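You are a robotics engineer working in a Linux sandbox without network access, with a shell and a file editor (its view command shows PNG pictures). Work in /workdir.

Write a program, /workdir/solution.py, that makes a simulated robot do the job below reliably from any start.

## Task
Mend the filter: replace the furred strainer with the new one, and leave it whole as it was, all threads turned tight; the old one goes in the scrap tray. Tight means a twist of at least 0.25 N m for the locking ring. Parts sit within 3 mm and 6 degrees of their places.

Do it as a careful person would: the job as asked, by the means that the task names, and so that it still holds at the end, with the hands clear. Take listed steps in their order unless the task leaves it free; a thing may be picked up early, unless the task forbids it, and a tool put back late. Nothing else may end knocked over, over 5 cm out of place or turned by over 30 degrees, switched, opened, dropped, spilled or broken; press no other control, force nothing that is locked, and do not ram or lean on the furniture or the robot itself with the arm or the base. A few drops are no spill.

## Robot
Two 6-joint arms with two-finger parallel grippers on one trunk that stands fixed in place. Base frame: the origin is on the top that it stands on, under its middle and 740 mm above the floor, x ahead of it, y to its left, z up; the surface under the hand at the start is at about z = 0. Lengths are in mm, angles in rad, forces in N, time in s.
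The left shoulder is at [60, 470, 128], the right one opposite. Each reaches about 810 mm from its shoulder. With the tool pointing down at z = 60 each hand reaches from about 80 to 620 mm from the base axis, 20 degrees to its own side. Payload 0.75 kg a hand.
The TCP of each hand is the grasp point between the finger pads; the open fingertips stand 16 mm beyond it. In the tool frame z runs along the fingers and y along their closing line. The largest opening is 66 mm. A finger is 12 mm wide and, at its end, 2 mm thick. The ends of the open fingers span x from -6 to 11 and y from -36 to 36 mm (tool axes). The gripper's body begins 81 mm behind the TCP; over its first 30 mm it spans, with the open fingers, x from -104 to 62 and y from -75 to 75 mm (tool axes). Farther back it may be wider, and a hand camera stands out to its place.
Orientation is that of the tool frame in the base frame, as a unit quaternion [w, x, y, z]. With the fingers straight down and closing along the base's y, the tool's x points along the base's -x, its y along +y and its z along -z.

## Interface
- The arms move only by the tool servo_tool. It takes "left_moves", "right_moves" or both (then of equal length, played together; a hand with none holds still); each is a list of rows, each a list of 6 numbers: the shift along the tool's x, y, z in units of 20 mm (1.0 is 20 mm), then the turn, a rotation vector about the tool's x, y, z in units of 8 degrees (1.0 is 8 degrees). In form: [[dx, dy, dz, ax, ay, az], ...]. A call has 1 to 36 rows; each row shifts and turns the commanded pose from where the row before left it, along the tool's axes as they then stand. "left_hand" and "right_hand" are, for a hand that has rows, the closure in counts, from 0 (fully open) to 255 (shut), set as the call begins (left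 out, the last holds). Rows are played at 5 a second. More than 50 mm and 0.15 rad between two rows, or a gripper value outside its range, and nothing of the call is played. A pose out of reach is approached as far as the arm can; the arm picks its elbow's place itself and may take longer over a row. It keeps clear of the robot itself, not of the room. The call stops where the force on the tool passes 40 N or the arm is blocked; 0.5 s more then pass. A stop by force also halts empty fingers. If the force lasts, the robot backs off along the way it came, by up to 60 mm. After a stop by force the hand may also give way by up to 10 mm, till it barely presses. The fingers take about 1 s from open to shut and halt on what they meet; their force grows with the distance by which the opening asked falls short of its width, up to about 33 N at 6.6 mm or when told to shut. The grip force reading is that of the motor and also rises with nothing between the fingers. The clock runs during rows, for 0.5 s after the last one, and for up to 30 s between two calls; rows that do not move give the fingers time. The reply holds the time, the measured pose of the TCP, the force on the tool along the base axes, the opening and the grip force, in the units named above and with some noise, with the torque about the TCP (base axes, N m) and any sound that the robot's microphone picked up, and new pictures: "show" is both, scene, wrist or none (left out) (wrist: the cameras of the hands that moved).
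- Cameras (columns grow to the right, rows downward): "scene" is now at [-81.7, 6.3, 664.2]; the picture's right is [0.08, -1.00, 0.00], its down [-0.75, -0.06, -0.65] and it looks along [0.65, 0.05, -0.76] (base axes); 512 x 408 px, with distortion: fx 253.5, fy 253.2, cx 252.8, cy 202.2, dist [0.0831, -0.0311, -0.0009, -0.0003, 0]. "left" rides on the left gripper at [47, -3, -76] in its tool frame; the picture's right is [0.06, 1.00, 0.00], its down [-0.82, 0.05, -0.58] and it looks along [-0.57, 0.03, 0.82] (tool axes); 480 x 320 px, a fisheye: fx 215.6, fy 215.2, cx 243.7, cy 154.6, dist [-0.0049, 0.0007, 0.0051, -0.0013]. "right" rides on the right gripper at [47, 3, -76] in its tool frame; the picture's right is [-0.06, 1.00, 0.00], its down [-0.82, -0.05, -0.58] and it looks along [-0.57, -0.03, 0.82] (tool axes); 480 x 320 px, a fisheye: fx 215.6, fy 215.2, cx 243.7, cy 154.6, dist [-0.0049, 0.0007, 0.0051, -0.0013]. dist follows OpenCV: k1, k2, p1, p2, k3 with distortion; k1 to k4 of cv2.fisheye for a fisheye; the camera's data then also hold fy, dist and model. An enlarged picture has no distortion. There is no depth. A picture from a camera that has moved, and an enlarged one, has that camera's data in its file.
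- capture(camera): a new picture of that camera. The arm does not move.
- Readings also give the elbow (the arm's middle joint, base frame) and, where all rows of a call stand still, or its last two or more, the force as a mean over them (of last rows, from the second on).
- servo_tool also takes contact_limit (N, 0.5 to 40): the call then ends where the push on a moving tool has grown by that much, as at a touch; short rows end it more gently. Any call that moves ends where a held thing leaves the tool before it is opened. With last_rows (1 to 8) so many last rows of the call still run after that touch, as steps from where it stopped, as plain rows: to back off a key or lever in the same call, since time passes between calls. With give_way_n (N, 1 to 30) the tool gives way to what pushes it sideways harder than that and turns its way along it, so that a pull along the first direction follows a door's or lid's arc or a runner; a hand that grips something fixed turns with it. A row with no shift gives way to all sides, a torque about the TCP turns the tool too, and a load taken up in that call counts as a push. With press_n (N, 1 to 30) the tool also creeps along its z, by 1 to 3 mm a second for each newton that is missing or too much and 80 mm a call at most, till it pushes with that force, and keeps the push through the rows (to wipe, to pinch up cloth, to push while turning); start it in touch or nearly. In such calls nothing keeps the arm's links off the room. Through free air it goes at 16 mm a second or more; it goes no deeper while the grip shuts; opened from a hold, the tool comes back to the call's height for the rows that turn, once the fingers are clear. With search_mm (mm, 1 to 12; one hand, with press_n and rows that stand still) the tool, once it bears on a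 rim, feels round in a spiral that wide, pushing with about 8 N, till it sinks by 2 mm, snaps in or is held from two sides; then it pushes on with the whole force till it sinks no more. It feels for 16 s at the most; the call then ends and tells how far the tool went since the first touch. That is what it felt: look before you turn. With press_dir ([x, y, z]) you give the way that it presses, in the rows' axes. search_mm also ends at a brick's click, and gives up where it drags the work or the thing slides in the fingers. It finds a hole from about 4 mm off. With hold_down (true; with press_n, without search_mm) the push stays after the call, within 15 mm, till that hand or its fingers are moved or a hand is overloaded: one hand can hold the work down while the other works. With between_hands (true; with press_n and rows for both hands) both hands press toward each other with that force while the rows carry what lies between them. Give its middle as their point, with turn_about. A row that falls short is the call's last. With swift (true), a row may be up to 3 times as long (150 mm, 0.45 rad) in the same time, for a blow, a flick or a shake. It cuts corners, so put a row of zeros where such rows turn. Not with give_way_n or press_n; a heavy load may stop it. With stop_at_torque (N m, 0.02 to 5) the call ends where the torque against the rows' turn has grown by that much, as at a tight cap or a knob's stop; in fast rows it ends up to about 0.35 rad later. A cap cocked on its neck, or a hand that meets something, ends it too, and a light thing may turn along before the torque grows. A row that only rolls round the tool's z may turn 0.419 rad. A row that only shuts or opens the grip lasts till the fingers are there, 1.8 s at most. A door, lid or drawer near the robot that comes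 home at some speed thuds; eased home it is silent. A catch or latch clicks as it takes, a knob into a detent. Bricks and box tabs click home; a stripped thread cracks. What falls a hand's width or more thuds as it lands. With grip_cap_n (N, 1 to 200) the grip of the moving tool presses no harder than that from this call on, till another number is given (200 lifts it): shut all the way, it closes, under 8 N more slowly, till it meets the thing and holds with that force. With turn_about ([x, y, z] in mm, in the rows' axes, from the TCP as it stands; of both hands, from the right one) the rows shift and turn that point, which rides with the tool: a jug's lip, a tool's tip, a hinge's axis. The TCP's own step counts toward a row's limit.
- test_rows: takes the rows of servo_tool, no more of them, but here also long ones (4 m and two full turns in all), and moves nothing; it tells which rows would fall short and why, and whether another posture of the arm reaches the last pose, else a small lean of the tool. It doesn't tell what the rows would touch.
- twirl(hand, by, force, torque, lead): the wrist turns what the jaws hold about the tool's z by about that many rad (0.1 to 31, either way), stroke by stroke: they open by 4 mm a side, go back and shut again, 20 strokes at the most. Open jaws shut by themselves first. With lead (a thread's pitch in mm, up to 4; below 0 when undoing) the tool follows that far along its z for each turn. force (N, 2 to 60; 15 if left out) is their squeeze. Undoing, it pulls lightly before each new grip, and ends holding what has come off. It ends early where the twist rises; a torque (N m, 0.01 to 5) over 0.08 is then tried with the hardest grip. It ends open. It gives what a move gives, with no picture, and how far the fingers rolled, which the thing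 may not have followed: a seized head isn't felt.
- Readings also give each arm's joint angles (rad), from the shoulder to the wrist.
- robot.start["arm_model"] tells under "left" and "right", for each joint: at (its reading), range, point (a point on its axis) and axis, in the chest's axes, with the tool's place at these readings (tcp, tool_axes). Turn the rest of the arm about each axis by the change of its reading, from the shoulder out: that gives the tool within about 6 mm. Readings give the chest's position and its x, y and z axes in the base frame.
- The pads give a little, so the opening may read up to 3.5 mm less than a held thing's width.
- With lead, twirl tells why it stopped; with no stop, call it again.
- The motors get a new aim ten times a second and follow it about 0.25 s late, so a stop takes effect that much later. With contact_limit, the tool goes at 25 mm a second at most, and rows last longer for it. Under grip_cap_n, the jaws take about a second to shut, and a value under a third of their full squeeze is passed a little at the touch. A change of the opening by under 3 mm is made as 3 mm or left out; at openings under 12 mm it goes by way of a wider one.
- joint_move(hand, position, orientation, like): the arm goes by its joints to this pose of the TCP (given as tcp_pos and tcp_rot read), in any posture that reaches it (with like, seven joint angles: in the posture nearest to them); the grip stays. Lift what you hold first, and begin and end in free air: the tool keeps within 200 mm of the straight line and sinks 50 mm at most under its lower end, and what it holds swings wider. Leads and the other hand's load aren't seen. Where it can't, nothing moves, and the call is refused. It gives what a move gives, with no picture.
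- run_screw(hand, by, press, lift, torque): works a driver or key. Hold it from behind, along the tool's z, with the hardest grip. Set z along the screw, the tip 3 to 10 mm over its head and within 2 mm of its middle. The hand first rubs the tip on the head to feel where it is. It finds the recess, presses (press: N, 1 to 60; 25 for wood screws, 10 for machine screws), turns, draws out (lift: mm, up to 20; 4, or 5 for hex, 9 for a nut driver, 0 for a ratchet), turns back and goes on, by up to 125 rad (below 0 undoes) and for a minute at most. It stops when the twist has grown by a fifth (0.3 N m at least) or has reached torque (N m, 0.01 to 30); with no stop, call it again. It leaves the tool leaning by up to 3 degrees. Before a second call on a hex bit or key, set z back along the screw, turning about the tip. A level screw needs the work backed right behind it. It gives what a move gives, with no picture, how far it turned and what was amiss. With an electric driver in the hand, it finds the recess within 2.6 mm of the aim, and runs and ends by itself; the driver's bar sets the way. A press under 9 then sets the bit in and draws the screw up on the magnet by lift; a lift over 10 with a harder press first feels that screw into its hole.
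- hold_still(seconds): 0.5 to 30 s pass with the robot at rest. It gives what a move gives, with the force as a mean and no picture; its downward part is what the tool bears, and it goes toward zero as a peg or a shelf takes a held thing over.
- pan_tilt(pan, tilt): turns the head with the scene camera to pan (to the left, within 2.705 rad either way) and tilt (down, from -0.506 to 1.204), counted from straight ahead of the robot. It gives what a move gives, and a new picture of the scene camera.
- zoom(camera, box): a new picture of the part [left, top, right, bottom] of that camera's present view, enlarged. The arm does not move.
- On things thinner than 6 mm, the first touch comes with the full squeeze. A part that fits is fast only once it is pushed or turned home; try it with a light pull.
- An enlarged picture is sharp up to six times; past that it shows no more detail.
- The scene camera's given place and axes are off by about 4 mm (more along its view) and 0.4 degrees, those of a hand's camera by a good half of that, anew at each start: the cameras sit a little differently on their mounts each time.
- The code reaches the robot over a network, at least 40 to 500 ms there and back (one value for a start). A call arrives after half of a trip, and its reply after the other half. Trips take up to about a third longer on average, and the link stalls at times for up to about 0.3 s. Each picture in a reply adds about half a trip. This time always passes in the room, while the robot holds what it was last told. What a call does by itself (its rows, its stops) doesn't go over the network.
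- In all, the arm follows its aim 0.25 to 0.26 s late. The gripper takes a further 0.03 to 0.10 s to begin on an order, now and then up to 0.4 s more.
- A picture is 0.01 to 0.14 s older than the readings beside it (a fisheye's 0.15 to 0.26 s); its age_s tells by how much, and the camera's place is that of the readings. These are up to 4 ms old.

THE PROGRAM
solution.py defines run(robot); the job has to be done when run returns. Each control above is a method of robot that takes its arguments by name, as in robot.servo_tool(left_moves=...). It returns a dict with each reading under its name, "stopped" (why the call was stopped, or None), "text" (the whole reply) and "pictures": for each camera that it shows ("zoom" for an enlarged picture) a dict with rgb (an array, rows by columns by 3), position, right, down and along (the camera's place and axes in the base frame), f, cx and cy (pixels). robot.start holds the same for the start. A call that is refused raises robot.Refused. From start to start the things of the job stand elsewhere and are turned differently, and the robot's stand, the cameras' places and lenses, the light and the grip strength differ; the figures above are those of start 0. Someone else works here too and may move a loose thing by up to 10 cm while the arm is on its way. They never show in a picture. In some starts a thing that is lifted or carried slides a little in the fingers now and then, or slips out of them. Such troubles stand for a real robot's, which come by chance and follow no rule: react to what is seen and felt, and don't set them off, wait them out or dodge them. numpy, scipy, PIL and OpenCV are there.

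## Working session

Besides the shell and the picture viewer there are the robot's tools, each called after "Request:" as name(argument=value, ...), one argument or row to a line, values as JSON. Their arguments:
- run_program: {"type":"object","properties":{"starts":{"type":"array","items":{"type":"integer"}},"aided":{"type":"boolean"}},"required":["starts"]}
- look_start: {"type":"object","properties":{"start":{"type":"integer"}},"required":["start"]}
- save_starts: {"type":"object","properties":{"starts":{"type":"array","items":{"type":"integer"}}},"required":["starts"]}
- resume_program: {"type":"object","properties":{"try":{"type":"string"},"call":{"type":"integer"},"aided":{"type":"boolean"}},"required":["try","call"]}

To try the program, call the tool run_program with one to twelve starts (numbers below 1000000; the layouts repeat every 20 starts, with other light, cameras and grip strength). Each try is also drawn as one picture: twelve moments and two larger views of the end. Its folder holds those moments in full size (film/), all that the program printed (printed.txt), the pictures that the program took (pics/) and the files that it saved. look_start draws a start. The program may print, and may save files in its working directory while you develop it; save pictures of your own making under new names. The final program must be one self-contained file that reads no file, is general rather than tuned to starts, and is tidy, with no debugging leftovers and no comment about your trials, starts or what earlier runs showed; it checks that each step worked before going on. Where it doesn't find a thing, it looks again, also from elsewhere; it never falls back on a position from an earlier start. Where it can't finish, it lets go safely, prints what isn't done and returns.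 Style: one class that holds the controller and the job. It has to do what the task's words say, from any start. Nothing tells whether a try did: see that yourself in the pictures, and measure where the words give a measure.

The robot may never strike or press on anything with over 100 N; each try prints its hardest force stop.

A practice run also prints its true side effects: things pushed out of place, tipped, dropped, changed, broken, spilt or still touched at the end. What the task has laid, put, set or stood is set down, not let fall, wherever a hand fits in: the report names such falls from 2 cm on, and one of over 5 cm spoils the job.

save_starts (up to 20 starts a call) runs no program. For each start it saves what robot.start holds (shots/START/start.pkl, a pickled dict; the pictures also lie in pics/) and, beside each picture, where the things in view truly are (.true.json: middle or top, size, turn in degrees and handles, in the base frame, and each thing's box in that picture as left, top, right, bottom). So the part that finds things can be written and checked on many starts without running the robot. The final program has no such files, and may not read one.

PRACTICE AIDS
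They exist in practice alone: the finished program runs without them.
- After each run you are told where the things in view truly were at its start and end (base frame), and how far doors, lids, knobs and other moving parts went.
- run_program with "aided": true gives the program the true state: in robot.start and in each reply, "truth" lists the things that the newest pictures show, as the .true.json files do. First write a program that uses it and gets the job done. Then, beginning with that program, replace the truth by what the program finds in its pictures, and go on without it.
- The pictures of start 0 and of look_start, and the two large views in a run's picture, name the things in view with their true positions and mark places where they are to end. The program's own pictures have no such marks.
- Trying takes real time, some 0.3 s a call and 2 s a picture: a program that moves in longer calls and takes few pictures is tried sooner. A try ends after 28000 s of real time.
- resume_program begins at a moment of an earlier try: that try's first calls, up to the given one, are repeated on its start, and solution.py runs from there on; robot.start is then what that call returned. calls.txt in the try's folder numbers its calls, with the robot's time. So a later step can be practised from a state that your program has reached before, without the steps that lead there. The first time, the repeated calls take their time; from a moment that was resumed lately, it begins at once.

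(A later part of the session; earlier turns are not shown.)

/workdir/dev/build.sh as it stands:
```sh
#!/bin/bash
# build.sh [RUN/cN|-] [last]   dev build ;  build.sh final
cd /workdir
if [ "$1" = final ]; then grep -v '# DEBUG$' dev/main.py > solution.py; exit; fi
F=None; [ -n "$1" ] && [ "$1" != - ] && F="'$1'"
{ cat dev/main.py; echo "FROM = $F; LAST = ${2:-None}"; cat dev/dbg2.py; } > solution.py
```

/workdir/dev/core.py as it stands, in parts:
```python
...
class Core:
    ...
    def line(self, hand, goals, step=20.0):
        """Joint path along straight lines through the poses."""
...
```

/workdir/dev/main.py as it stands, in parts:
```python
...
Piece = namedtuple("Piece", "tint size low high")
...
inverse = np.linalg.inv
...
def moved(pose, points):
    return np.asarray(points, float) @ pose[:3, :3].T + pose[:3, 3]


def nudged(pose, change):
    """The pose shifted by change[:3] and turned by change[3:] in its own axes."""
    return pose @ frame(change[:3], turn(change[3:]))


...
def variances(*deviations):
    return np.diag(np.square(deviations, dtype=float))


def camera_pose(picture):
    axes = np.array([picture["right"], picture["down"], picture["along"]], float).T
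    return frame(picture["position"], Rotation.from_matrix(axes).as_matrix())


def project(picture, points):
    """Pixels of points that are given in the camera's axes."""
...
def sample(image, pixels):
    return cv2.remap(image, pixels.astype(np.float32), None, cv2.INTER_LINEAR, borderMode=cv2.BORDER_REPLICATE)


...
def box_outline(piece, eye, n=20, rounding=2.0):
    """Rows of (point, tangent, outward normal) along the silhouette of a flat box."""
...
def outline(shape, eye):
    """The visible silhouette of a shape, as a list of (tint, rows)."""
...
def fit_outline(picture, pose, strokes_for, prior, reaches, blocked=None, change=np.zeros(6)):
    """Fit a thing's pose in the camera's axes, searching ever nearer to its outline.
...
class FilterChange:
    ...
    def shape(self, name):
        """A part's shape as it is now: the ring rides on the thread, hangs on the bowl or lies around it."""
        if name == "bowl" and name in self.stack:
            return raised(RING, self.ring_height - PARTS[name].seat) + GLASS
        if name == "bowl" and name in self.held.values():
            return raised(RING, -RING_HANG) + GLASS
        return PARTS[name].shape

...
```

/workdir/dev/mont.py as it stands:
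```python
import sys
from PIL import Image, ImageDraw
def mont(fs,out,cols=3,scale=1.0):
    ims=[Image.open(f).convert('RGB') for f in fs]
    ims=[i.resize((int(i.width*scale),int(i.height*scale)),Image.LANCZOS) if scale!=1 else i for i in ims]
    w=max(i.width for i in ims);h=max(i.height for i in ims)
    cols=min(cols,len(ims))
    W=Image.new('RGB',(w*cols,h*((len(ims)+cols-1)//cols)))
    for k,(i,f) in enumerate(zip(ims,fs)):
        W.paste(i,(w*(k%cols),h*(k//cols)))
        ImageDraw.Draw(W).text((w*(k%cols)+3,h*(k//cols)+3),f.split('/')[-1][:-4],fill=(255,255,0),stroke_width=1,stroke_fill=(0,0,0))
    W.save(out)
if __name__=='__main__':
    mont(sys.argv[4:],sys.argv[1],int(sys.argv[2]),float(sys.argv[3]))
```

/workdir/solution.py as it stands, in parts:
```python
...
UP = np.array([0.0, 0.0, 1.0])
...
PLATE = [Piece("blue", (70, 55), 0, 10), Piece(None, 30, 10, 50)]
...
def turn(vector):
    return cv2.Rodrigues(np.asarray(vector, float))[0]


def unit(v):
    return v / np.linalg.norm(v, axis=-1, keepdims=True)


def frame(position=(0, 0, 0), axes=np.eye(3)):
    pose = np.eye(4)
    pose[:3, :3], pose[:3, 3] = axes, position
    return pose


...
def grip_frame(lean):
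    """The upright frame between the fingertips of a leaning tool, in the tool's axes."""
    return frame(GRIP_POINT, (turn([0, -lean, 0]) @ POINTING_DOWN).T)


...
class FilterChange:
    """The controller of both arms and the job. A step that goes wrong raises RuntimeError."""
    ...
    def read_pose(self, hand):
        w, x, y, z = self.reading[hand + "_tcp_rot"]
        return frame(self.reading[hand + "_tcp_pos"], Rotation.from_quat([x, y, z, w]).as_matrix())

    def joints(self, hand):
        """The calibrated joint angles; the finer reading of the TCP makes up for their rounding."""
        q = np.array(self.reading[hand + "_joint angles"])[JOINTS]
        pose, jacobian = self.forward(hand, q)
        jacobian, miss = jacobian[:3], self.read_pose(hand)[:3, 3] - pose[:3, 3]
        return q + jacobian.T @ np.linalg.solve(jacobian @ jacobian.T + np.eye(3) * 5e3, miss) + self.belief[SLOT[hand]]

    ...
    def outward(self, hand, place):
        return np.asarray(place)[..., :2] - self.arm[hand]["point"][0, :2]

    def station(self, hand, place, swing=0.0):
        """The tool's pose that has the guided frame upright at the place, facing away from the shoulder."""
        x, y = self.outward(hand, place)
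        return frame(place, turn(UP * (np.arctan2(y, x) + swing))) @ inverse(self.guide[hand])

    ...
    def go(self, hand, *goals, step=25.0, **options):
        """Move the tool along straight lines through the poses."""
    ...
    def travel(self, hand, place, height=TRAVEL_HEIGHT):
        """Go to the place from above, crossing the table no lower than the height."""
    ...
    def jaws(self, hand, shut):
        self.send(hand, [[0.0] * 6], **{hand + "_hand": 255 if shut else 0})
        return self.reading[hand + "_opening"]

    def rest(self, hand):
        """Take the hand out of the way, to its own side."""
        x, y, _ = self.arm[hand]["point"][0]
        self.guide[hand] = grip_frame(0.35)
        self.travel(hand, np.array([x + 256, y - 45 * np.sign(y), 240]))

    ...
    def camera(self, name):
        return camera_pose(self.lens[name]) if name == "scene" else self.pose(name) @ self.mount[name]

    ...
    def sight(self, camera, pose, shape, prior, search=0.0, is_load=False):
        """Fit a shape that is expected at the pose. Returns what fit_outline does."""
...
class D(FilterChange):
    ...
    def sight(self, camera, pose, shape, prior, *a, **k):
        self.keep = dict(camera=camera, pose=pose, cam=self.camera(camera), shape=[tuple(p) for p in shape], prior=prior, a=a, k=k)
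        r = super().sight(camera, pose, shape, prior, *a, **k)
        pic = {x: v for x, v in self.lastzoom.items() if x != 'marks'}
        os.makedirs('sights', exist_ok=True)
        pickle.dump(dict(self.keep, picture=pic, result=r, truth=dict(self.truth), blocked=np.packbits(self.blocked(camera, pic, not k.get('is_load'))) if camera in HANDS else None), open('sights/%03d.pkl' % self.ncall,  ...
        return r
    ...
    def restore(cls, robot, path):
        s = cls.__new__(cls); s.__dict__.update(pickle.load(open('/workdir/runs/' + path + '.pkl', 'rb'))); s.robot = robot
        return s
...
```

View /tmp/m.png

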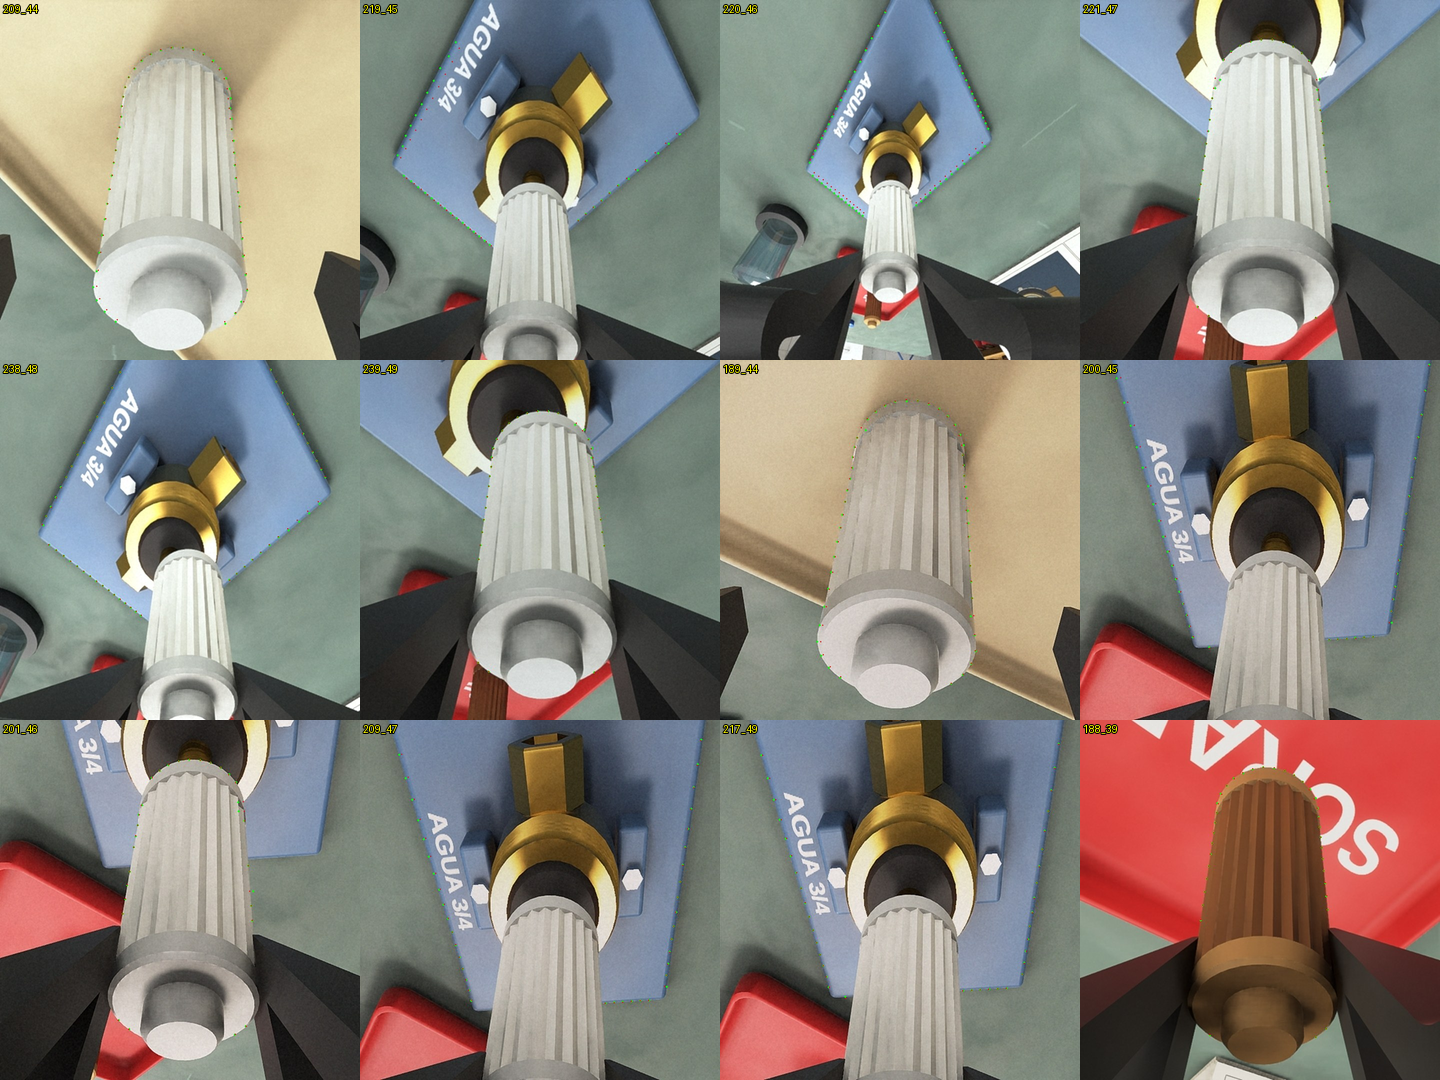

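```bash
cd /workdir && cat > dev/off.py <<'EOF'
import sys, glob, pickle, os
sys.path.insert(0, '/workdir/dev')
from main import *
np.set_printoptions(precision=2, suppress=True, linewidth=200)
def load(f):
    s = pickle.load(open(f, 'rb')); s['shape'] = [Piece(*p) for p in s['shape']]; s['file'] = f
    sh = s['picture']['rgb'].shape[:2]
    s['blocked'] = None if s['blocked'] is None else np.unpackbits(s['blocked'])[:sh[0]*sh[1]].reshape(sh) > 0
    s['seen'] = inverse(s['cam']) @ s['pose']
    return s
def draw(s, out):
    p = s['picture']; I = cv2.resize(p['rgb'][:, :, ::-1], None, fx=1.5, fy=1.5, interpolation=cv2.INTER_CUBIC)
    for m, t in p.get('marks', [])[-1:]:
        for q in t: cv2.circle(I, tuple(int(x) for x in (q * 1.5 + .25).round()), 2, (0, 255, 0), -1)
        for q in m: cv2.circle(I, tuple(int(x) for x in (q * 1.5 + .25).round()), 1, (0, 0, 255), -1)
    cv2.imwrite(out, I)
EOF
cat > /tmp/a.py <<'EOF'
import sys; sys.path.insert(0,'/workdir/dev')
from off import *
for run in ('017_start6','017_start0'):
  for f in sorted(glob.glob('/workdir/runs/%s/sights/*.pkl'%run)):
    s=load(f)
    if s['camera']=='scene' or np.isscalar(s['shape'][0].size): continue
    if 33<int(f[-7:-4])<97: continue
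    sh=[s['shape'][0]]+[p._replace(tint=None) for p in s['shape'][1:]]
    seen=nudged(s['seen'],s['result'][0])
    c,cov,share=fit_outline(s['picture'],seen,lambda e:outline(sh,e),variances(8,8,12,.02,.02,.05),(10,8,5,3,1.5,1),s['blocked'])
    cam=inverse(nudged(seen,c)); rd=camera_pose(s['picture'])
    up=cam[2,:3]; upr=rd[2,:3]
    print(f[-7:-4],s['camera'],'share %.2f'%share,'z true %.1f read %.1f diff %.1f belief diff %.1f'%(cam[2,3],rd[2,3],cam[2,3]-rd[2,3],cam[2,3]-s['cam'][2,3]),'tilt',np.degrees(np.cross(up,upr)),'vs belief',np.degrees(np.cross(up,s['cam'][2,:3])),'sd',np.sqrt(np.diag(cov))*[1,1,1,57,57,57],'pos',rd[:2,3].round())
EOF
python3 /tmp/a.py
```

```text
013 right share 1.00 z true 279.2 read 276.1 diff 3.1 belief diff 1.6 tilt [ 1.38 -0.84 -1.2 ] vs belief [ 1.4  -0.9  -1.28] sd [0.5  0.19 0.85 0.72 0.51 0.25] pos [ 200. -167.]
015 right share 0.99 z true 239.5 read 235.3 diff 4.2 belief diff 0.0 tilt [ 1.79 -0.88 -1.19] vs belief [-0.4   0.24  0.33] sd [0.34 0.19 0.73 0.8  0.59 0.22] pos [ 210. -126.]
017 right share 0.97 z true 214.8 read 213.5 diff 1.3 belief diff -2.4 tilt [ 2.22 -0.93 -2.23] vs belief [0.17 0.1  0.3 ] sd [1.31 0.2  0.75 1.01 0.75 0.31] pos [ 207. -128.]
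020 right share 1.00 z true 141.8 read 141.2 diff 0.6 belief diff -2.6 tilt [-0.99 -1.07 -3.21] vs belief [-0.13  0.09  0.23] sd [0.47 1.47 0.64 0.69 0.95 0.52] pos [180. -26.]
022 right share 0.96 z true 145.5 read 144.8 diff 0.7 belief diff 1.8 tilt [ 1.16 -0.08 -0.15] vs belief [-0.16 -0.21 -0.59] sd [1.8  0.41 1.08 0.96 0.85 0.61] pos [303. -88.]
024 right share 1.00 z true 139.6 read 138.8 diff 0.8 belief diff 0.0 tilt [ 2.05 -0.88 -2.17] vs belief [-0.08  0.02  0.03] sd [1.9  0.27 0.56 1.11 0.66 0.35] pos [228. -91.]
031 right share 1.00 z true 105.2 read 104.6 diff 0.6 belief diff 0.9 tilt [-0.82 -1.04 -2.96] vs belief [0.27 0.07 0.22] sd [0.3  0.26 0.27 0.52 0.58 0.33] pos [182. -28.]
108 right share 1.00 z true 110.8 read 110.1 diff 0.7 belief diff 0.1 tilt [-0.81 -1.06 -2.98] vs belief [ 0.04 -0.05 -0.13] sd [0.32 0.29 0.29 0.55 0.59 0.38] pos [180. -37.]
115 right share 1.00 z true 110.1 read 109.0 diff 1.1 belief diff 0.2 tilt [-0.82 -1.06 -2.96] vs belief [ 0.14 -0.03 -0.08] sd [0.29 0.29 0.29 0.55 0.59 0.36] pos [178. -39.]
121 right share 0.96 z true 147.8 read 147.9 diff -0.1 belief diff -0.8 tilt [ 1.63 -0.82 -2.09] vs belief [0.08 0.03 0.09] sd [1.77 0.28 0.57 1.11 0.76 0.38] pos [226. -99.]
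124 right share 1.00 z true 248.7 read 245.9 diff 2.8 belief diff 0.7 tilt [ 1.32 -1.07 -1.5 ] vs belief [-0.27 -0.03 -0.06] sd [0.86 0.15 0.66 1.05 0.74 0.24] pos [ 222. -101.]
127 right share 1.00 z true 195.4 read 193.0 diff 2.4 belief diff 0.7 tilt [ 1.77 -1.05 -1.43] vs belief [0.13 0.01 0.01] sd [0.98 0.18 0.53 1.09 0.67 0.25] pos [232. -84.]
147 right share 1.00 z true 240.0 read 237.4 diff 2.6 belief diff -0.1 tilt [ 1.73 -1.15 -1.52] vs belief [ 0.07 -0.06 -0.08] sd [0.65 0.13 0.52 0.68 0.64 0.2 ] pos [ 221. -104.]
150 right share 1.00 z true 211.5 read 209.2 diff 2.3 belief diff 0.1 tilt [ 1.76 -1.04 -1.42] vs belief [ 0.02 -0.03 -0.05] sd [0.78 0.18 0.57 1.02 0.7  0.25] pos [231. -84.]
171 right share 1.00 z true 229.4 read 226.0 diff 3.4 belief diff 0.2 tilt [ 1.66 -1.17 -1.65] vs belief [-0.02 -0.2  -0.27] sd [0.6  0.14 0.47 0.62 0.65 0.2 ] pos [ 229. -103.]
174 right share 1.00 z true 190.3 read 187.9 diff 2.4 belief diff -0.1 tilt [ 1.7  -1.04 -1.42] vs belief [-0.09 -0.03 -0.04] sd [0.8  0.18 0.49 0.95 0.61 0.23] pos [230. -85.]
202 left share 1.00 z true 289.1 read 278.4 diff 10.7 belief diff 10.9 tilt [-1.03  0.82  1.19] vs belief [-1.11  0.78  1.12] sd [0.4  0.47 1.08 0.64 0.57 0.28] pos [195. 129.]
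204 left share 0.97 z true 232.0 read 223.3 diff 8.7 belief diff -2.6 tilt [-0.91  0.8   1.17] vs belief [0.1  0.1  0.14] sd [0.27 0.34 0.86 0.66 0.59 0.26] pos [223.  93.]
219 left share 0.96 z true 211.5 read 209.4 diff 2.1 belief diff -8.2 tilt [-1.22  0.27  0.43] vs belief [-0.29 -0.38 -0.53] sd [0.19 0.16 0.42 0.7  0.65 0.27] pos [244.  37.]
220 left share 1.00 z true 212.1 read 209.3 diff 2.8 belief diff -7.5 tilt [-1.07  0.7   1.  ] vs belief [-0.13  0.04  0.06] sd [0.13 0.16 0.55 0.78 0.76 0.22] pos [244.  37.]
238 left share 0.91 z true 213.3 read 207.5 diff 5.8 belief diff -3.4 tilt [-0.25  0.78  1.1 ] vs belief [0.66 0.05 0.06] sd [0.15 0.14 0.53 0.67 0.63 0.24] pos [247.  50.]
250 left share 0.91 z true 214.3 read 210.6 diff 3.7 belief diff -1.7 tilt [-0.57  0.59  0.77] vs belief [ 0.11 -0.17 -0.22] sd [0.14 0.14 0.61 0.68 0.73 0.22] pos [245.  44.]
013 right share 0.94 z true 279.8 read 278.0 diff 1.8 belief diff 4.9 tilt [-0.36 -2.83 -4.01] vs belief [-0.23 -2.67 -3.8 ] sd [0.22 0.6  0.9  0.74 0.71 0.34] pos [ 230. -167.]
015 right share 0.87 z true 234.3 read 236.6 diff -2.3 belief diff -0.4 tilt [-0.67 -2.13 -3.07] vs belief [-0.13  0.01  0.01] sd [0.19 0.39 0.91 0.81 0.9  0.28] pos [ 245. -137.]
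017 right share 0.98 z true 208.9 read 211.5 diff -2.6 belief diff -1.3 tilt [-0.58 -1.26 -3.41] vs belief [-0.02 -0.02 -0.04] sd [0.17 0.36 0.4  0.63 0.46 0.33] pos [ 245. -142.]
020 right share 0.97 z true 138.4 read 138.4 diff 0.0 belief diff 1.7 tilt [-3.69  0.39  0.51] vs belief [-0.04  0.46  1.26] sd [0.44 0.43 0.4  0.85 0.81 0.59] pos [234. -39.]
022 right share 1.00 z true 140.3 read 145.5 diff -5.2 belief diff 0.6 tilt [ 3.95 -0.6  -1.31] vs belief [ 0.61 -0.04 -0.06] sd [1.92 0.26 0.67 1.1  0.75 0.41] pos [ 348. -106.]
024 right share 1.00 z true 138.2 read 141.2 diff -3.0 belief diff 1.0 tilt [-0.59 -0.95 -2.66] vs belief [ 0.2  -0.02 -0.03] sd [0.41 1.58 0.63 0.61 0.98 0.42] pos [ 276. -104.]
029 right share 1.00 z true 102.3 read 103.1 diff -0.8 belief diff 1.8 tilt [-3.43  0.25  0.2 ] vs belief [0.35 0.17 0.52] sd [0.26 0.26 0.33 0.61 0.64 0.34] pos [234. -41.]
100 right share 1.00 z true 140.7 read 144.4 diff -3.7 belief diff -0.4 tilt [-0.79 -0.98 -2.71] vs belief [ 0.38 -0.05 -0.11] sd [0.44 1.49 0.62 0.68 0.97 0.5 ] pos [ 271. -108.]
103 right share 0.98 z true 247.6 read 249.9 diff -2.3 belief diff 1.1 tilt [-0.57 -3.05 -4.33] vs belief [ 0.48 -0.84 -1.2 ] sd [0.18 0.23 0.44 0.73 0.74 0.27] pos [ 264. -111.]
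106 right share 1.00 z true 193.1 read 195.5 diff -2.4 belief diff 2.3 tilt [-0.3  -2.76 -3.86] vs belief [ 0.64 -0.53 -0.74] sd [0.27 0.3  0.35 0.67 0.73 0.3 ] pos [276. -96.]
126 right share 0.95 z true 238.7 read 241.6 diff -2.9 belief diff 0.9 tilt [-0.64 -3.1  -4.4 ] vs belief [ 0.35 -0.83 -1.17] sd [0.17 0.2  0.42 0.66 0.7  0.24] pos [ 264. -110.]
129 right share 0.96 z true 210.7 read 213.4 diff -2.7 belief diff 1.9 tilt [-0.6  -2.92 -4.08] vs belief [ 0.42 -0.66 -0.92] sd [0.23 0.23 0.37 0.7  0.75 0.27] pos [277. -96.]
155 right share 0.95 z true 227.7 read 230.0 diff -2.3 belief diff 0.9 tilt [-0.76 -3.08 -4.24] vs belief [ 0.43 -0.7  -0.99] sd [0.15 0.18 0.44 0.6  0.66 0.2 ] pos [ 268. -114.]
158 right share 0.96 z true 192.1 read 194.7 diff -2.6 belief diff 2.8 tilt [-0.41 -2.89 -4.05] vs belief [ 0.51 -0.65 -0.91] sd [0.23 0.2  0.32 0.6  0.67 0.25] pos [277. -95.]
182 left share 1.00 z true 286.5 read 277.2 diff 9.3 belief diff 9.3 tilt [1.6  0.07 0.06] vs belief [1.49 0.09 0.1 ] sd [0.45 0.18 0.8  0.63 0.38 0.23] pos [233. 117.]
184 left share 0.99 z true 236.5 read 227.6 diff 8.9 belief diff -0.4 tilt [ 2.58 -0.06 -0.23] vs belief [ 1.16 -0.34 -0.54] sd [0.29 0.19 0.65 0.73 0.42 0.24] pos [251.  77.]
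200 left share 0.95 z true 212.4 read 209.1 diff 3.3 belief diff -5.9 tilt [0.7  0.18 0.24] vs belief [-0.34  0.05  0.08] sd [0.76 0.18 0.49 1.06 0.69 0.24] pos [274.  20.]
209 left share 0.95 z true 211.3 read 208.1 diff 3.2 belief diff -3.4 tilt [0.52 0.16 0.2 ] vs belief [-0.72 -0.03 -0.02] sd [0.85 0.17 0.49 1.05 0.65 0.21] pos [274.  24.]
217 left share 0.97 z true 213.3 read 210.3 diff 3.0 belief diff -1.6 tilt [0.5  0.2  0.28] vs belief [-0.75 -0.03 -0.01] sd [0.81 0.17 0.51 1.05 0.69 0.23] pos [274.  26.]
```

```bash
cd /workdir && cat > dev/x1.py <<'EOF'
def free(d, hand, tag):
    head = frame(d.head(), turn(UP * d.belief[-1]))
    p0 = d.read_pose(hand)[:3, 3]
    c, cov, share = FilterChange.sight(d, hand, head, PLATE, variances(10, 10, 12, .03, .03, .05))
    seen = nudged(inverse(d.camera(hand)) @ head, c); pic = d.lastzoom
    cam = head @ inverse(seen); rd = camera_pose(pic)
    print('FREE', tag, 'share %.2f' % share, 'diff', cam[:3, 3] - rd[:3, 3], 'tilt', np.degrees(np.cross(cam[2, :3], rd[2, :3])), 'crept', d.read_pose(hand)[:3, 3] - p0, 'age', pic.get('age_s'), 'clock', d.reading.get('clock'), 'q', d.joints(hand))
def run(robot):
    d = D.restore(robot, '017_start6/c5'); hand = 'left'
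    d.debug = lambda *a, **k: None
    d.rest('right')
    out = np.r_[unit(d.outward(hand, d.head())), 0]
    def at(back, z, tag, n=2):
        d.go(hand, d.station(hand, d.head(z) - back * out))
        for i in range(n):
            free(d, hand, '%s back %d z %d #%d' % (tag, back, z, i))
    d.travel(hand, d.head(210) - 100 * out, 210)
    free(d, hand, 'first'); free(d, hand, 'again')
    at(60, 170, 'down'); at(0, 154, 'fwd'); at(0, 174, 'up'); at(0, 154, 'down'); at(60, 170, 'back')
    d.jaws(hand, True); print(d.reading['left_opening']); free(d, hand, 'shut')
    at(0, 154, 'shut fwd', 1)
    d.jaws(hand, False); free(d, hand, 'open')
    d.guide[hand] = grip_frame(0.5); at(0, 154, 'lean', 1); at(60, 170, 'lean', 1)
EOF
dev/build.sh - && cat dev/x1.py >> solution.py; cat runs/017_start6/calls.txt | sed -n 195,222p | cut -c1-150
```

```text
195 334.3 s servo_tool
196 335.2 s servo_tool
197 336.7 s servo_tool
198 338.2 s servo_tool
199 338.4 s zoom
200 342.4 s servo_tool
201 346.5 s servo_tool
202 346.7 s zoom
203 348.2 s servo_tool
204 348.4 s zoom
205 352.6 s servo_tool
206 352.8 s zoom
207 353.8 s servo_tool
208 355.1 s servo_tool
209 355.3 s zoom
210 356.3 s servo_tool
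211 357.2 s servo_tool
212 358.1 s servo_tool
213 359.6 s servo_tool
214 360.5 s servo_tool
215 361.4 s servo_tool
216 362.3 s servo_tool
217 364.8 s servo_tool
218 368.7 s servo_tool
219 368.9 s zoom
220 369.4 s zoom
221 369.7 s zoom
222 370.9 s servo_tool
```

Request:
resume_program(
  try="017_start6",
  call=199,
  aided=true,
)

```text
start 6: the program ran to its end; ended at 365 s after 29 calls; force stops 0; side effects: none; picture: runs/018_start6/film.png
truly, at the start (base frame, mm): inlet filter head middle [272.0, -14.0, 36.0], turned -104.0 degrees; new strainer middle [252.0, 274.0, 43.0], turned -99.0 degrees; centring cap middle [272.0, -14.0, 136.0], turned -104.0 degrees; filter bowl middle [272.0, -14.0, 103.0], turned -104.0 degrees; locking ring middle [272.0, -14.0, 54.0], turned -104.0 degrees; furred strainer middle [272.0, -14.0, 97.0], turned -104.0 degrees; scrap top [337.0, -236.0, 4.0], turned -90.0 degrees; scrap tray middle [337.0, -236.0, 13.0], turned -90.0 degrees; cartridge tray middle [320.0, 319.0, 7.0], turned -99.0 degrees; filter leaflet middle [610.0, 48.0, 133.0], turned -90.0 degrees
truly, at the end (base frame, mm): inlet filter head middle [269.0, -25.0, 36.0], turned -106.0 degrees; new strainer middle [252.0, 274.0, 43.0], turned -99.0 degrees; centring cap middle [349.0, -411.0, 8.0], turned -155.0 degrees; filter bowl middle [182.0, -163.0, 49.0], turned -100.0 degrees; locking ring middle [181.0, -164.0, 10.0], turned 58.0 degrees; furred strainer middle [347.0, -240.0, 43.0], turned -130.0 degrees; scrap top [337.0, -236.0, 4.0], turned -90.0 degrees; scrap tray middle [337.0, -236.0, 13.0], turned -90.0 degrees; cartridge tray middle [320.0, 319.0, 7.0], turned -99.0 degrees; filter leaflet middle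 [610.0, 48.0, 133.0], turned -90.0 degrees
245 clock 346.4 q [ 1.19  0.03  1.59 -0.02  1.17  0.03]
FREE down back 60 z 170 #0 share 0.99 diff [-2.33 -4.92  5.93] tilt [-0.6   0.67  0.99] crept [0. 0. 0.] age 0.233 clock 348.4 q [ 1.17  0.18  1.54  0.    1.07 -0.  ]
FREE down back 60 z 170 #1 share 0.96 diff [-1.66 -5.31  5.16] tilt [-0.63  0.6   0.89] crept [0. 0. 0.] age 0.252 clock 348.4 q [ 1.17  0.18  1.54  0.    1.07 -0.  ]
FREE fwd back 0 z 154 #0 share 0.87 diff [-0.23 -1.74  1.73] tilt [-1.16  0.11  0.2 ] crept [0. 0. 0.] age 0.23 clock 350.3 q [ 1.17  0.39  1.29  0.    1.11 -0.  ]
FREE fwd back 0 z 154 #1 share 0.90 diff [-0.12 -3.07  2.19] tilt [-1.06  0.16  0.28] crept [0. 0. 0.] age 0.23 clock 350.3 q [ 1.17  0.39  1.29  0.    1.11 -0.  ]
FREE up back 0 z 174 #0 share 0.79 diff [-0.12 -3.45  0.82] tilt [-1.06  0.14  0.23] crept [0. 0. 0.] age 0.226 clock 351.9 q [ 1.17  0.39  1.21 -0.01  1.2   0.  ]
FREE up back 0 z 174 #1 share 1.00 diff [-0.78 -3.2   2.19] tilt [-1.11  0.25  0.38] crept [0. 0. 0.] age 0.245 clock 351.9 q [ 1.17  0.39  1.21 -0.01  1.2   0.  ]
FREE down back 0 z 154 #0 share 0.92 diff [ 0.17 -3.08  2.65] tilt [-1.05  0.16  0.27] crept [0. 0. 0.] age 0.228 clock 353.4 q [ 1.17  0.39  1.28 -0.    1.12  0.  ]
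FREE down back 0 z 154 #1 share 0.80 diff [ 0.46 -2.72  2.01] tilt [-1.09  0.1   0.18] crept [0. 0. 0.] age 0.247 clock 353.4 q [ 1.17  0.39  1.28 -0.    1.12  0.  ]
FREE back back 60 z 170 #0 share 0.99 diff [-1.42 -7.1   6.02] tilt [-0.72  0.65  0.94] crept [0. 0. 0.] age 0.245 clock 355.4 q [ 1.16  0.19  1.54 -0.    1.08 -0.  ]
FREE back back 60 z 170 #1 share 0.97 diff [-2.32 -5.8   5.57] tilt [-0.6   0.69  1.  ] crept [0. 0. 0.] age 0.25 clock 355.4 q [ 1.16  0.19  1.54 -0.    1.08 -0.  ]
0.0
FREE shut share 0.99 diff [-2.04 -5.22  5.45] tilt [-0.64  0.64  0.94] crept [0. 0. 0.] age 0.244 clock 357.8 q [1.16 0.18 1.55 0.   1.07 0.  ]
FREE shut fwd back 0 z 154 #0 share 0.87 diff [-0.22 -1.92  2.16] tilt [-1.12  0.14  0.25] crept [0. 0. 0.] age 0.226 clock 359.4 q [1.17 0.38 1.29 0.   1.13 0.  ]
FREE open share 0.92 diff [ 0.33 -2.73  1.94] tilt [-1.1   0.09  0.17] crept [0. 0. 0.] age 0.241 clock 361.8 q [1.17 0.38 1.28 0.   1.13 0.  ]
FREE lean back 0 z 154 #0 share 0.80 diff [ 0.16 -2.65  2.53] tilt [-1.07  0.1   0.26] crept [0. 0. 0.] age 0.233 clock 363.3 q [ 1.16  0.3   1.46 -0.    0.88 -0.  ]
FREE lean back 60 z 170 #0 share 0.97 diff [-1.69 -6.04  6.1 ] tilt [-0.66  0.49  1.07] crept [0. 0. 0.] age 0.245 clock 364.9 q [ 1.16  0.08  1.71  0.    0.84 -0.01]
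```

```bash
cd /workdir && ls runs/018_start6/pics | head -50 && cat runs/018_start6/pics/$(ls runs/018_start6/pics | grep json | sed -n 8p) && R=runs/018_start6/pics && python3 dev/mont.py /tmp/m.png 2 1.5 $(ls $R/*zoom*.png | sed -n '3p;5p')
```

```text
232_zoom.json
232_zoom.png
235_zoom.json
235_zoom.png
236_zoom.json
236_zoom.png
238_zoom.json
238_zoom.png
239_zoom.json
239_zoom.png
242_zoom.json
242_zoom.png
243_zoom.json
243_zoom.png
245_zoom.json
245_zoom.png
246_zoom.json
246_zoom.png
248_zoom.json
248_zoom.png
249_zoom.json
249_zoom.png
251_zoom.json
251_zoom.png
252_zoom.json
252_zoom.png
254_zoom.json
254_zoom.png
256_zoom.json
256_zoom.png
258_zoom.json
258_zoom.png
260_zoom.json
260_zoom.png
262_zoom.json
262_zoom.png
{"position": [241.8, 40.2, 242.4], "right": [0.894, 0.4479, -0.0153], "down": [0.2682, -0.5071, 0.8191], "along": [0.3591, -0.7363, -0.5734], "f": 431.9, "cx": 228.0, "cy": 519.1, "age_s": 0.226}
```

View /tmp/m.png

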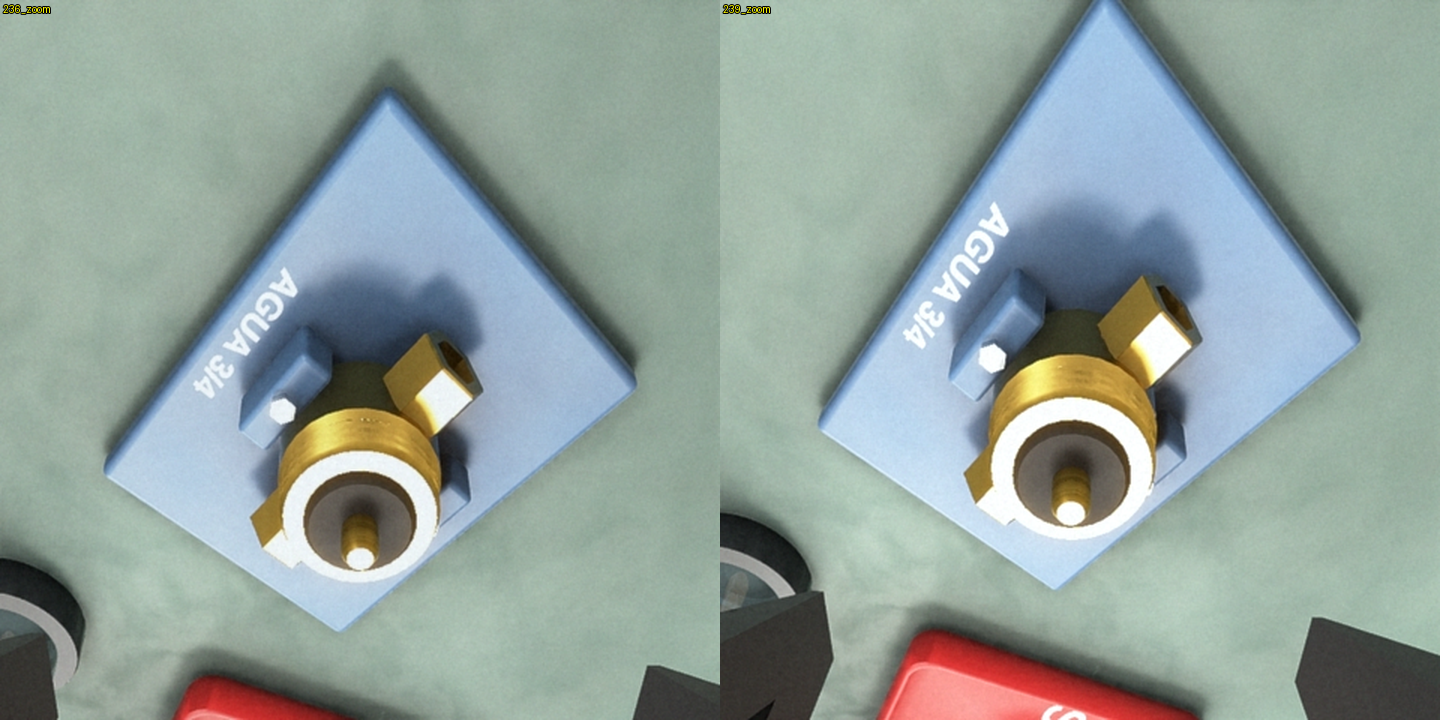

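```bash
cd /workdir && cat > /tmp/b.py <<'EOF'
import sys; sys.path.insert(0,'/workdir/dev')
from off import *
import json
def pic(run,n):
    p=json.load(open('/workdir/runs/%s/pics/%d_zoom.json'%(run,n))); p['rgb']=cv2.imread('/workdir/runs/%s/pics/%d_zoom.png'%(run,n))[:,:,::-1].copy(); return p
head=frame([269,-25,0],turn(UP*np.radians(74)))
tiles=[]
for n in (236,239):
    p=pic('018_start6',n); seen=inverse(camera_pose(p))@head
    c,cov,share=fit_outline(p,seen,lambda e:outline(PLATE,e),variances(10,10,12,.03,.03,.05),(14,8,5,3,1.5,1))
    now=nudged(seen,c); eye=inverse(now)[:3,3]; print(n,share,'eye',eye)
    rows=box_outline(PLATE[0],eye)
    for k in range(4):
        r=rows[20*k:20*k+20]
        # straightened strip: along the side, across +-6 mm
        t=np.linspace(0,1,300)[:,None]; line=r[0,0]*(1-t)+r[-1,0]*t
        nrm=r[10,2]
        P=line[None]+np.linspace(-6,6,121)[:,None,None]*nrm
        S=sample(p['rgb'],project(p,moved(now,P)))
        S=np.ascontiguousarray(S); S[60,::6]=(255,0,0)
        tiles.append(S)
I=np.vstack([np.hstack(tiles[:4]),np.hstack(tiles[4:])])
cv2.imwrite('/tmp/m.png',cv2.resize(I[:,:,::-1],None,fx=1.25,fy=2.5))
EOF
python3 /tmp/b.py
```

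```text
236 0.9342105263157895 eye [113.25 122.53 288.33]
239 0.9871794871794872 eye [ 90.93  86.88 240.34]
```

View /tmp/m.png

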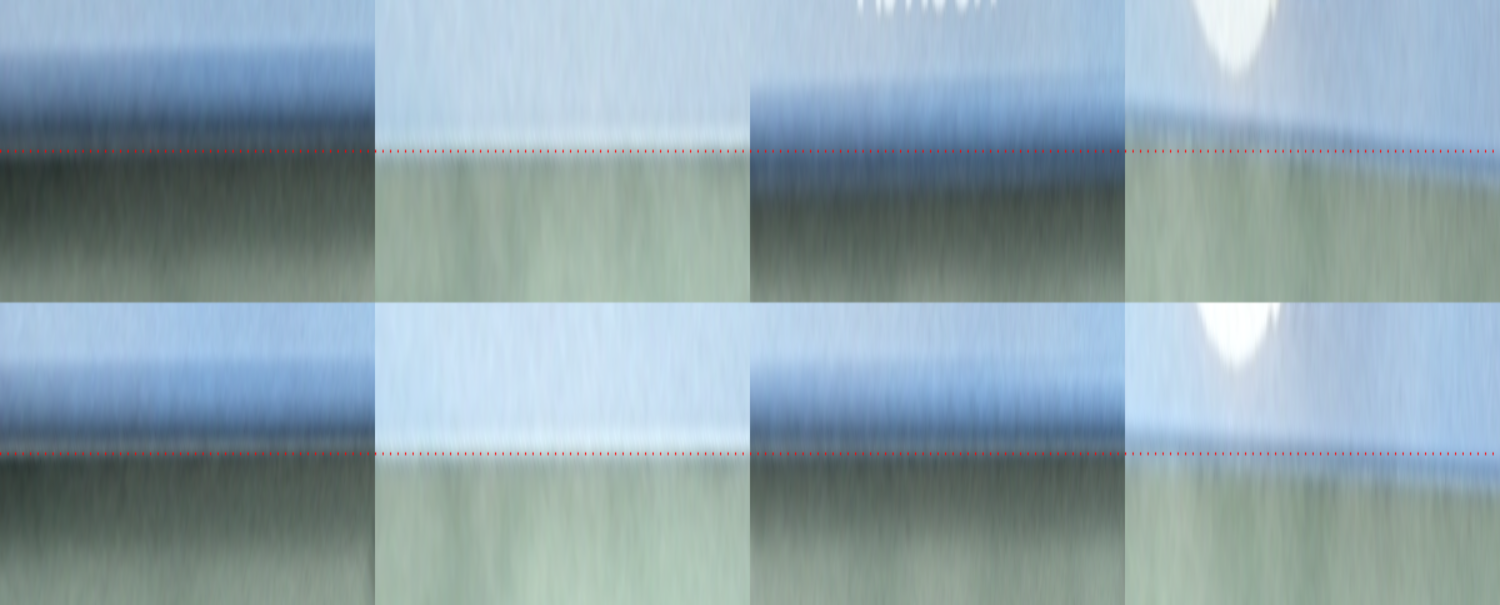

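```bash
cd /workdir && cat > /tmp/c.py <<'EOF'
import sys; sys.path.insert(0,'/workdir/dev')
from off import *
import main, json
def pic(run,n):
    p=json.load(open('/workdir/runs/%s/pics/%d_zoom.json'%(run,n))); p['rgb']=cv2.imread('/workdir/runs/%s/pics/%d_zoom.png'%(run,n))[:,:,::-1].copy(); return p
orig=main.find_edges
def variant(mode):
    def fe(image, pixels, normals, reach):
        if mode=='orig': return orig(image,pixels,normals,reach)
        reach=max(reach,4)
        steps = np.arange(-reach - 3, reach + 3.01, 0.5)
        line = pixels[:, None] + steps[:, None] * normals[:, None]
        across = (normals[:, ::-1] * [-1, 1])[:, None]
        profile = np.mean([sample(image, line + side * across) for side in (-2, -1, 0, 1, 2)], axis=0)
        slope = 2 * gaussian_filter1d(profile, 2.0, axis=1, order=1)
        each = np.arange(len(pixels))
        best = 6 + (-slope[:, 6:-6, 3] / (1 + (steps[6:-6] / reach) ** 2)).argmax(1)
        fall = -slope[each, best, 3]
        if mode=='tint': contrast=-slope[...,3]; w=3
        elif mode=='proj':
            d=profile[each,best+3,:3]-profile[each,best-3,:3]
            contrast=(slope[...,:3]*d[:,None]).sum(2); w=2
        elif mode=='near':
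            contrast=np.linalg.norm(slope[..., :3], axis=2); w=1
        elif mode=='prod':
            contrast=np.linalg.norm(slope[..., :3], axis=2)*np.maximum(-slope[...,3],0); w=3
        elif mode=='lin':
            contrast=-slope[...,3]*(profile[...,:3].mean(2)+20); w=3
        best = best - w + contrast[each[:, None], best[:, None] + np.arange(-w, w+1)].argmax(1)
        a, b, c = (contrast[each, best + i] for i in (-1, 0, 1))
        return steps[best] + 0.25 * np.clip((a - c) / np.minimum(a - 2 * b + c, -1e-6), -1, 1), fall
    return fe
if __name__=='__main__':
  head=frame([269,-25,0],turn(UP*np.radians(74)))
  ns=sorted(int(os.path.basename(f)[:3]) for f in glob.glob('runs/018_start6/pics/*zoom.png'))
  P=[pic('018_start6',n) for n in ns]
  S=[load(f) for r in ('017_start6','017_start0') for f in sorted(glob.glob('/workdir/runs/%s/sights/*.pkl'%r))]
  S=[s for s in S if s['camera']!='scene' and not np.isscalar(s['shape'][0].size) and not 33<int(s['file'][-7:-4])<97]
  for mode in ('orig','tint','near','prod','lin','proj'):
    main.find_edges=variant(mode); Z=[];R=[]
    def one(p,seen,sh,bl):
        p['marks']=[]
        c,cov,share=fit_outline(p,seen,lambda e:outline(sh,e),variances(10,10,12,.03,.03,.05),(14,8,5,3,1.5,1),bl)
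        m,t=p['marks'][-1]; cam=inverse(nudged(seen,c))
        R.append(np.sqrt(np.mean(np.minimum(((m-t)**2).sum(1),4))))
        Z.append(cam[2,3]-p['position'][2])
    for p in P: one(p,inverse(camera_pose(p))@head,PLATE,None)
    for s in S: one(s['picture'],nudged(s['seen'],s['result'][0]),[s['shape'][0]]+[p._replace(tint=None) for p in s['shape'][1:]],s['blocked'])
    Z=np.array(Z); np.set_printoptions(precision=1)
    print(mode,'rms px %.3f'%np.mean(R)); print('  018',Z[:18]); print('  6R',Z[18:34]); print('  6L',Z[34:40]); print('  0R',Z[40:54]); print('  0L',Z[54:])
EOF
python3 /tmp/c.py
```

```text
Traceback (most recent call last):
  File "/tmp/c.py", line 47, in <module>
    for p in P: one(p,inverse(camera_pose(p))@head,PLATE,None)
                ~~~^^^^^^^^^^^^^^^^^^^^^^^^^^^^^^^^^^^^^^^^^^^
  File "/tmp/c.py", line 44, in one
    m,t=p['marks'][-1]; cam=inverse(nudged(seen,c))
        ~~~~~~~~~~^^^^
IndexError: list index out of range
```

```bash
cd /workdir && sed -i "s/ns=sorted(int(os.path.basename(f)\[:3\]) for f in glob.glob('runs\/018_start6\/pics\/\*zoom.png'))/ns=sorted(int(os.path.basename(f)[:3]) for f in glob.glob('runs\/018_start6\/pics\/*zoom.png'))[1:]; ns=ns[:1]+ns/" /tmp/c.py && python3 /tmp/c.py
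```

```text
orig rms px 0.488
  018 [10.1 10.1  9.9  5.9  5.4  1.7  2.2  0.8  2.2  2.6  2.   6.   5.6  5.5  2.2  1.9  2.5  6.1]
  6R [ 2.3  3.8  1.1  0.7  0.9  0.7  0.6  0.8  1.2 -0.1  2.7  2.4  2.7  2.3  3.3  2.3]
  6L [10.8  8.5  1.9  2.7  6.   2.1]
  0R [ 2.1 -2.8 -2.8  0.8 -4.9 -3.  -0.5 -3.5 -1.5 -1.9 -2.2 -2.7 -1.6 -2.7]
  0L [9.5 9.4 2.7 2.6 2.5]
tint rms px 0.125
  018 [4.  4.  3.9 3.5 2.9 1.5 1.6 0.2 1.6 2.1 1.6 3.5 3.2 3.  1.7 1.4 2.5 5.4]
  6R [-0.7  0.6  1.   0.7  0.4  0.5  0.5  0.7  0.9 -0.3  2.4  1.7  2.2  1.7  2.9  2.1]
  6L [2.6 2.7 1.7 1.2 2.9 1.6]
  0R [-4.9 -5.3 -2.5 -0.7 -5.8 -3.2 -1.4 -3.6 -3.2 -3.4 -3.8 -3.6 -3.2 -3.5]
  0L [0.1 1.  1.8 2.1 1.8]
near rms px 0.248
  018 [5.  5.  4.6 3.3 2.5 1.5 1.8 0.6 2.  2.4 1.8 3.6 3.  3.1 1.8 1.6 2.1 2.7]
  6R [ 4.2  3.9  1.1  0.8  0.9  0.7  0.8  0.8  1.2 -0.1  2.8  2.4  2.7  2.3  3.3  2.3]
  6L [5.8 5.2 1.8 2.1 3.9 2.2]
  0R [-1.6 -2.9 -3.   0.  -5.7 -3.  -0.3 -3.5 -2.7 -2.8 -3.5 -3.1 -2.9 -3. ]
  0L [3.4 4.7 1.9 2.  1.9]
prod rms px 0.159
  018 [3.3 3.3 3.1 2.8 2.2 1.4 1.6 0.3 1.8 2.1 1.6 2.9 2.3 2.4 1.7 1.4 2.3 2.7]
  6R [ 2.2  2.8  1.1  0.6  0.6  0.6  0.6  0.8  1.  -0.2  2.5  2.1  2.4  2.   3.1  2.2]
  6L [4.7 4.2 1.7 1.7 3.1 1.7]
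  0R [-2.7 -3.7 -2.8  0.1 -6.  -3.1 -0.8 -3.6 -3.  -3.2 -3.6 -3.4 -3.1 -3.4]
  0L [4.4 4.1 1.7 2.  1.5]
lin rms px 0.115
  018 [4.7 4.7 4.4 4.1 3.5 2.  2.1 0.7 2.2 2.6 2.1 4.4 3.8 3.5 2.1 1.9 3.  5.1]
  6R [1.1 1.8 1.4 0.8 0.5 0.7 0.5 0.8 1.  0.1 2.7 2.  2.5 2.1 3.1 2.4]
  6L [4.  3.5 2.1 2.  3.1 1.9]
  0R [-1.8 -3.1 -2.3 -0.7 -5.8 -2.9 -1.1 -3.4 -3.  -3.4 -3.4 -3.3 -2.9 -3.3]
  0L [-1.   0.2  1.8  2.   1.7]
proj rms px 0.307
  018 [6.6 6.6 4.  3.  2.6 1.5 1.8 0.4 2.  2.2 1.7 3.5 2.5 4.3 1.9 1.5 2.1 2.7]
  6R [ 4.7  4.4  1.1  0.7  0.9  0.7  0.8  0.8  1.2 -0.1  2.7  2.4  2.7  2.3  3.3  2.3]
  6L [7.8 7.6 1.8 2.4 3.5 2.1]
  0R [-1.3 -2.6 -2.8 -0.  -5.4 -3.  -0.6 -3.6 -2.7 -2.8 -3.2 -3.  -2.8 -2.9]
  0L [6.6 5.8 1.6 1.9 1.6]
```

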